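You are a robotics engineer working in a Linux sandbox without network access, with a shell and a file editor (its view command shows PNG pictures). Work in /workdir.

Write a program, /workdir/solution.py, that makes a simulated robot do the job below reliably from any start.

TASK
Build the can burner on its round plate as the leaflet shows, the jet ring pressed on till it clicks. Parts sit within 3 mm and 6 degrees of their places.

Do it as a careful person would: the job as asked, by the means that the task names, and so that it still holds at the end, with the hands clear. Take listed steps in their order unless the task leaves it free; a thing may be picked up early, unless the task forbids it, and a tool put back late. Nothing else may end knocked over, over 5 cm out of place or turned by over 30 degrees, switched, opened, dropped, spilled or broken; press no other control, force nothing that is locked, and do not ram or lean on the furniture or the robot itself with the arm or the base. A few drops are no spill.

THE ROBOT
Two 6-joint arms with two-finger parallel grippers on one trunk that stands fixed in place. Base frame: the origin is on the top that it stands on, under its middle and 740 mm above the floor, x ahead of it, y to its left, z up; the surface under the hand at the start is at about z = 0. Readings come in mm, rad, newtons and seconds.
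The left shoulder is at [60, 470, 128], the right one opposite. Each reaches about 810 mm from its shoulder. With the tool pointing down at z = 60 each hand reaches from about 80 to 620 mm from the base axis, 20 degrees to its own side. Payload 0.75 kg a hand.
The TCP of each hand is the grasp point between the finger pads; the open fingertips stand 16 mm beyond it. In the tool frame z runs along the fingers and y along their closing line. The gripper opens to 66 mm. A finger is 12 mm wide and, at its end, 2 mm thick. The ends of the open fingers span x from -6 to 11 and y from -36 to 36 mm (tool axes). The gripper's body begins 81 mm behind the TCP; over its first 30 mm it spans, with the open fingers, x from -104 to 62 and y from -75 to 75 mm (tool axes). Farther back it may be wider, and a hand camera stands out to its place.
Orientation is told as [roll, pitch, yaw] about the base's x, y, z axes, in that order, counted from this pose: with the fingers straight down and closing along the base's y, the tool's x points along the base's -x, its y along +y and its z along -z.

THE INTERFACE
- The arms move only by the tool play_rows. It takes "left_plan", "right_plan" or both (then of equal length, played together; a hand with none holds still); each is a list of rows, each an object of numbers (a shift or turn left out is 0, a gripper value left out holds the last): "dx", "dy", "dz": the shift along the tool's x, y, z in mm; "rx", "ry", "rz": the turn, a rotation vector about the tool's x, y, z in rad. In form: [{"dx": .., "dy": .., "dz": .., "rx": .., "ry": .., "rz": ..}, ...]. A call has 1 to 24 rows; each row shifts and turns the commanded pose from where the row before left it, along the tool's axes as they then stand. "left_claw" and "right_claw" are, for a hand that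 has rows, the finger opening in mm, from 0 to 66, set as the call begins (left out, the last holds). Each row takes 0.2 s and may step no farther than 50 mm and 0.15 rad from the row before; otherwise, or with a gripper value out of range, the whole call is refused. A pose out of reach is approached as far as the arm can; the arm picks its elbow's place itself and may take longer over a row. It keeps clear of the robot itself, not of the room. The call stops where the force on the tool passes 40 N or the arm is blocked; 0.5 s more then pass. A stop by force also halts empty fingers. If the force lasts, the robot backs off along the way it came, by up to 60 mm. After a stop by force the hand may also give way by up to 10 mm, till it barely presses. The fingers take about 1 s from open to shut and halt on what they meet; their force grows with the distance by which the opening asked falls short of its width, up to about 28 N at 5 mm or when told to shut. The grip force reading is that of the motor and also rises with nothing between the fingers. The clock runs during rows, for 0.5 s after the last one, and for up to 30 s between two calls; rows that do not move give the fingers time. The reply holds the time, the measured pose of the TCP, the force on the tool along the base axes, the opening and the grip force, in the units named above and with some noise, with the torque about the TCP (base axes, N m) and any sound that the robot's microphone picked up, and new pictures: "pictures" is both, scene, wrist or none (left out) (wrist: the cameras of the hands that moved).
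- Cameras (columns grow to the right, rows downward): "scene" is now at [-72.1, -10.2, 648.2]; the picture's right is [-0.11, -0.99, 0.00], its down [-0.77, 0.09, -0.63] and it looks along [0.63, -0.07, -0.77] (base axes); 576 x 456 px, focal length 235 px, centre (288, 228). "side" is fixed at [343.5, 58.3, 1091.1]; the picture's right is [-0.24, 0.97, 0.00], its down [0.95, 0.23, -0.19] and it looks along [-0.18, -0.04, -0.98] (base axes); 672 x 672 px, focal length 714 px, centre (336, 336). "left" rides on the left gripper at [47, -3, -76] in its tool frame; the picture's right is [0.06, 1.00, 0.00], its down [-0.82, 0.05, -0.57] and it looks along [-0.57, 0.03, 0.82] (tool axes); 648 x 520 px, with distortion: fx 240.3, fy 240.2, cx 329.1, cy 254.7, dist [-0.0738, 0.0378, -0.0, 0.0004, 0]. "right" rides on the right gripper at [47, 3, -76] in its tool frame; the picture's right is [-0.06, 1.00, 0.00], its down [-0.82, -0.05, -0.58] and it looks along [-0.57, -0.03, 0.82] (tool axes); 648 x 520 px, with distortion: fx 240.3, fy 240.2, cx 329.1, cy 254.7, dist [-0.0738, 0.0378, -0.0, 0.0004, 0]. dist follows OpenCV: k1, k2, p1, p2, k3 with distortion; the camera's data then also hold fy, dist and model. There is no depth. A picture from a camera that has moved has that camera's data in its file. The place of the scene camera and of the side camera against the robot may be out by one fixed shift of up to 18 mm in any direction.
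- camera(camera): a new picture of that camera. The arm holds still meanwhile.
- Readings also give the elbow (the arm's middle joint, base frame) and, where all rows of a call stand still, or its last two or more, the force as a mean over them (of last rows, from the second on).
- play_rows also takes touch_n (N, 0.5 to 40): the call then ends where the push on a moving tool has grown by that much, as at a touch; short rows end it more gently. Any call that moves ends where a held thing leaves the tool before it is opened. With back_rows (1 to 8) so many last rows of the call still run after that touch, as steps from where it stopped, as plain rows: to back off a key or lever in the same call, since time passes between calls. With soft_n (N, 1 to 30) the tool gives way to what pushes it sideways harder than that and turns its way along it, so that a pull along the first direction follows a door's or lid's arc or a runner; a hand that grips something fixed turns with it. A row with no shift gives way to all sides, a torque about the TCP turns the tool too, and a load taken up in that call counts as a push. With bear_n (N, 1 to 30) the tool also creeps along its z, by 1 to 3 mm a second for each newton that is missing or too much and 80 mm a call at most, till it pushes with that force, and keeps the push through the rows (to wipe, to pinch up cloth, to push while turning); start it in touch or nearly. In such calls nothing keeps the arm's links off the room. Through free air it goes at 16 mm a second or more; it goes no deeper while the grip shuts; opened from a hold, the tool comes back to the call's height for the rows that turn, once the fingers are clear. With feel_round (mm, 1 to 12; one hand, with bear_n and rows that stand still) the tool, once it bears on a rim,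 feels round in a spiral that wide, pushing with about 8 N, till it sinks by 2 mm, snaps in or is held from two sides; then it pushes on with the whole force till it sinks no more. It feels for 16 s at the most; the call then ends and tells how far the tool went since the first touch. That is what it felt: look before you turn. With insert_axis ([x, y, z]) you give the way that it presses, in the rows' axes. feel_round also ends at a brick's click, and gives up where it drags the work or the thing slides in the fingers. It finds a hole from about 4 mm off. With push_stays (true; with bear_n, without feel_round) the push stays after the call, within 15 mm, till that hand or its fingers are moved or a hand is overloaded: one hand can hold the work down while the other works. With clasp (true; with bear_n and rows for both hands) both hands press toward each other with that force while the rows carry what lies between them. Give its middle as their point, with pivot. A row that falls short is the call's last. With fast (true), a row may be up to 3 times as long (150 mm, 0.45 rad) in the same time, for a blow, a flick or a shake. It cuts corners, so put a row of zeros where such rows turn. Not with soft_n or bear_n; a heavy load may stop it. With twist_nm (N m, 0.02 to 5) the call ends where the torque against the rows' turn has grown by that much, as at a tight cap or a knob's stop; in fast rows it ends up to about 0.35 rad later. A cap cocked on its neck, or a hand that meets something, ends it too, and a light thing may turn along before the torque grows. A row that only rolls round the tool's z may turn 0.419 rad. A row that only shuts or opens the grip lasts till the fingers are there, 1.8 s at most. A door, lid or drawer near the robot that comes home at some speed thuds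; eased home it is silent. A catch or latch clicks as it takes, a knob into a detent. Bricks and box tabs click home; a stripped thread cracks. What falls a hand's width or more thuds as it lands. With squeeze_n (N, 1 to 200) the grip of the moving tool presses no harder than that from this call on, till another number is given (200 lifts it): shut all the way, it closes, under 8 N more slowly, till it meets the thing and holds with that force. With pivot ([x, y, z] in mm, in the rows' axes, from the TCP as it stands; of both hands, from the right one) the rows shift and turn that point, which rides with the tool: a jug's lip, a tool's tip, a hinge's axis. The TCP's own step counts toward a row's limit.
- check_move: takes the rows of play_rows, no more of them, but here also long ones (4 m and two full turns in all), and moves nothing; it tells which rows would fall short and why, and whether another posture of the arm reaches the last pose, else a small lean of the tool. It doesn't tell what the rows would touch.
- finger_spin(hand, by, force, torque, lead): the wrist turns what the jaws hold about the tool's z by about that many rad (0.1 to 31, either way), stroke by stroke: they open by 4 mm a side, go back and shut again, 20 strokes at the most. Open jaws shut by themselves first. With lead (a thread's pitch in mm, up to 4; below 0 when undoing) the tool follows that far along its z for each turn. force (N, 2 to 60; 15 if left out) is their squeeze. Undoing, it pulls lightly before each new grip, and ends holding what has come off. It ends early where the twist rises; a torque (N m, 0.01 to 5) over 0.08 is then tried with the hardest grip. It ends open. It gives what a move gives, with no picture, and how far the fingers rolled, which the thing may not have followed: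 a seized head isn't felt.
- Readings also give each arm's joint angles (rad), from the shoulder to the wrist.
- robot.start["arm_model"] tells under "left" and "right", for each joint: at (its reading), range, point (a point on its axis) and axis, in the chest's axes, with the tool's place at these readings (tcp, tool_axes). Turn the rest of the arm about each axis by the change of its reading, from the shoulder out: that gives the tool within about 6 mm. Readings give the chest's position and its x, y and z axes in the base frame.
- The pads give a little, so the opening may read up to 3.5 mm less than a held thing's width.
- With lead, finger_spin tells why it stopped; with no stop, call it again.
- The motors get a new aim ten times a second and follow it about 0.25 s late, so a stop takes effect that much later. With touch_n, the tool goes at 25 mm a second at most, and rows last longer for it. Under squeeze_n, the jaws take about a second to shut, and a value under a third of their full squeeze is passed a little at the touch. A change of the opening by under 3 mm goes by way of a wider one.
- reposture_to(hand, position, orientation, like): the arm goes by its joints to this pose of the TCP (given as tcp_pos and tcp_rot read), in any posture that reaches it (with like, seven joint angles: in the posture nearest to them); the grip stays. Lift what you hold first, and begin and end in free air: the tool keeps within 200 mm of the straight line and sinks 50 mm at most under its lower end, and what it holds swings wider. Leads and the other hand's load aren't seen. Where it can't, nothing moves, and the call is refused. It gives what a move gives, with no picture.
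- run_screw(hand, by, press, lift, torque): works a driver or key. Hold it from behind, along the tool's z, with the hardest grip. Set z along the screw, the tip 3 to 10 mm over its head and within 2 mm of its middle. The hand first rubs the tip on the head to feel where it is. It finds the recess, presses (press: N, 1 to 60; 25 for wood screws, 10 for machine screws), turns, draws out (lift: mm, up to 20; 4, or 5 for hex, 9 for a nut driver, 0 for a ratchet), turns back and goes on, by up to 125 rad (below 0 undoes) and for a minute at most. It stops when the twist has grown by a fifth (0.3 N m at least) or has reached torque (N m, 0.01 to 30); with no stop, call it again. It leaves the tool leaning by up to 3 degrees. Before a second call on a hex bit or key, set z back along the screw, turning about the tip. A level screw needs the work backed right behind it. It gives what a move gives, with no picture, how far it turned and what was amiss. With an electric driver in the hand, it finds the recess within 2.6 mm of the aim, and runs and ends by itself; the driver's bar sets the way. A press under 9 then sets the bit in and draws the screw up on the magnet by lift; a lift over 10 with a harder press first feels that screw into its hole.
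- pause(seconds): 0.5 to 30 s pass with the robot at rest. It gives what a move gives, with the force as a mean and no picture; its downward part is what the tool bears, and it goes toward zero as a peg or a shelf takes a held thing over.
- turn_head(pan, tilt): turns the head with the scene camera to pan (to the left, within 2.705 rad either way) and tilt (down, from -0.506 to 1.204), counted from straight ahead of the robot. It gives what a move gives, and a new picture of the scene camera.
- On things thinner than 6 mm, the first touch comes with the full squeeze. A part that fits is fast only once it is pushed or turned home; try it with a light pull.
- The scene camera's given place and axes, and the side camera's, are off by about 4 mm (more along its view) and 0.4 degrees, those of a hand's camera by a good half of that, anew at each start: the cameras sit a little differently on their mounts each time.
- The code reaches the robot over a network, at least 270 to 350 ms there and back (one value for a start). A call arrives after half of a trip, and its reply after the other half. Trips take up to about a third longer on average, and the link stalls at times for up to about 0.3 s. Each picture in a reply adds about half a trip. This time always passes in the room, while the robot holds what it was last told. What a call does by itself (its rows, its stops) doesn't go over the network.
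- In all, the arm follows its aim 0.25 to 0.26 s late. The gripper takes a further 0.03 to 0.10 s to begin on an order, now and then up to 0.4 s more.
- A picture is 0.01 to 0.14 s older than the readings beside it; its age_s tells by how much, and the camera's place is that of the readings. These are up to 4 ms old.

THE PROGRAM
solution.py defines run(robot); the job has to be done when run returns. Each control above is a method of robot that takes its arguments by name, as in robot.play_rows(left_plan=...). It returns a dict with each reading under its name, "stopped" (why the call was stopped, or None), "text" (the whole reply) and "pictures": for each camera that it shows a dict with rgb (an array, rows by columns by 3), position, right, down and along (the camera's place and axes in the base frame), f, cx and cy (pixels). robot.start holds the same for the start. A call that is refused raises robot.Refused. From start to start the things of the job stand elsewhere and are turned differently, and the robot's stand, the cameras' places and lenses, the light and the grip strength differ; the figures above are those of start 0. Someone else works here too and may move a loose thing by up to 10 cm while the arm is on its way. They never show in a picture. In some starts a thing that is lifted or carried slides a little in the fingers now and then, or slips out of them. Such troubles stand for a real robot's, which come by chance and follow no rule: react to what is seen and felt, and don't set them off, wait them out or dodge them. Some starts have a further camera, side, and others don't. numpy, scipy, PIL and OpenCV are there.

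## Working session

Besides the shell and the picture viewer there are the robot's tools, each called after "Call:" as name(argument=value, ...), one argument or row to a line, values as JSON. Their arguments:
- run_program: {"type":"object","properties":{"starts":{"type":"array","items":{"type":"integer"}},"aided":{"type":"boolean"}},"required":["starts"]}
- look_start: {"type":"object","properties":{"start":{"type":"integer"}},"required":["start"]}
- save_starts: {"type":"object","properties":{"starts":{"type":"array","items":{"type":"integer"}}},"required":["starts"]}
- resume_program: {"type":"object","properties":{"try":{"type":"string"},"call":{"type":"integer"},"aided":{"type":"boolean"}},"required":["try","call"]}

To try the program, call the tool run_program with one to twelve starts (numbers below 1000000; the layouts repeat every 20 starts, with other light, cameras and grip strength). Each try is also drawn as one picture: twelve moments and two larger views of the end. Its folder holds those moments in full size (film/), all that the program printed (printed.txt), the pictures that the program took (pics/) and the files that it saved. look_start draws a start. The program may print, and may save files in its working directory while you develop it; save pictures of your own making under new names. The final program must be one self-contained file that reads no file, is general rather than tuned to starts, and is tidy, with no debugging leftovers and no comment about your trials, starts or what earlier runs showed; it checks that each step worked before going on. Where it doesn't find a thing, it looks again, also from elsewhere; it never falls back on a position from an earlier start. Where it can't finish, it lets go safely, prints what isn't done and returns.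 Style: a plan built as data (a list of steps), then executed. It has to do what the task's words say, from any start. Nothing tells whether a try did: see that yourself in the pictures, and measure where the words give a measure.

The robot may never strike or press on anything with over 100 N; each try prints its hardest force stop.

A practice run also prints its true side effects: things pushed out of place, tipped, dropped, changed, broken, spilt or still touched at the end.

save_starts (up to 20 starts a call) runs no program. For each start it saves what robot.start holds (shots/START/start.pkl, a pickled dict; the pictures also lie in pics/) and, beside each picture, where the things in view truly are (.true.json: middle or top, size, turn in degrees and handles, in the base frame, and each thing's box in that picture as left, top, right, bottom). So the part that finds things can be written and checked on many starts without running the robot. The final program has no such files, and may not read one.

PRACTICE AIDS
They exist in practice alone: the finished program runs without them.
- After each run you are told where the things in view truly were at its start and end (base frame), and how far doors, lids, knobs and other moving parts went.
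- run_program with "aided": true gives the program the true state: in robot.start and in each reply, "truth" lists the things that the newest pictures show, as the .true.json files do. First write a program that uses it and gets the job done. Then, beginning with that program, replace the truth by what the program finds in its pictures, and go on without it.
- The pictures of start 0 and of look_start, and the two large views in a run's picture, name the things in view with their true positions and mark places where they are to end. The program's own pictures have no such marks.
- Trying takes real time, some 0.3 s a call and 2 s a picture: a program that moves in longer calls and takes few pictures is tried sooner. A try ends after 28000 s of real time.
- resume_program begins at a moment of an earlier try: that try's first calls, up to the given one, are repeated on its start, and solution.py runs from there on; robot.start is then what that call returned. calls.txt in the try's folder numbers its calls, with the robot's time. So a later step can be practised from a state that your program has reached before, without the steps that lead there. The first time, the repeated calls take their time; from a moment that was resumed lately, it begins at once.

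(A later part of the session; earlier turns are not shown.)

View /workdir/v/a.png

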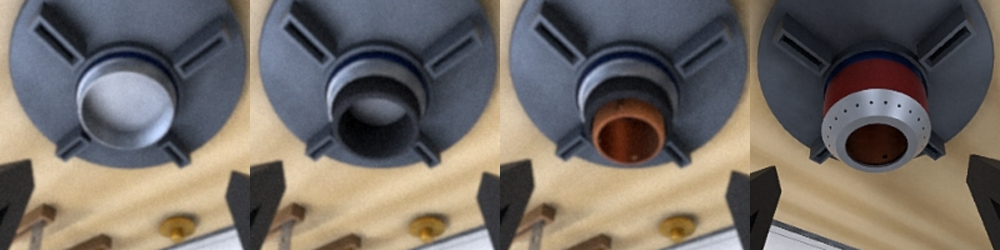

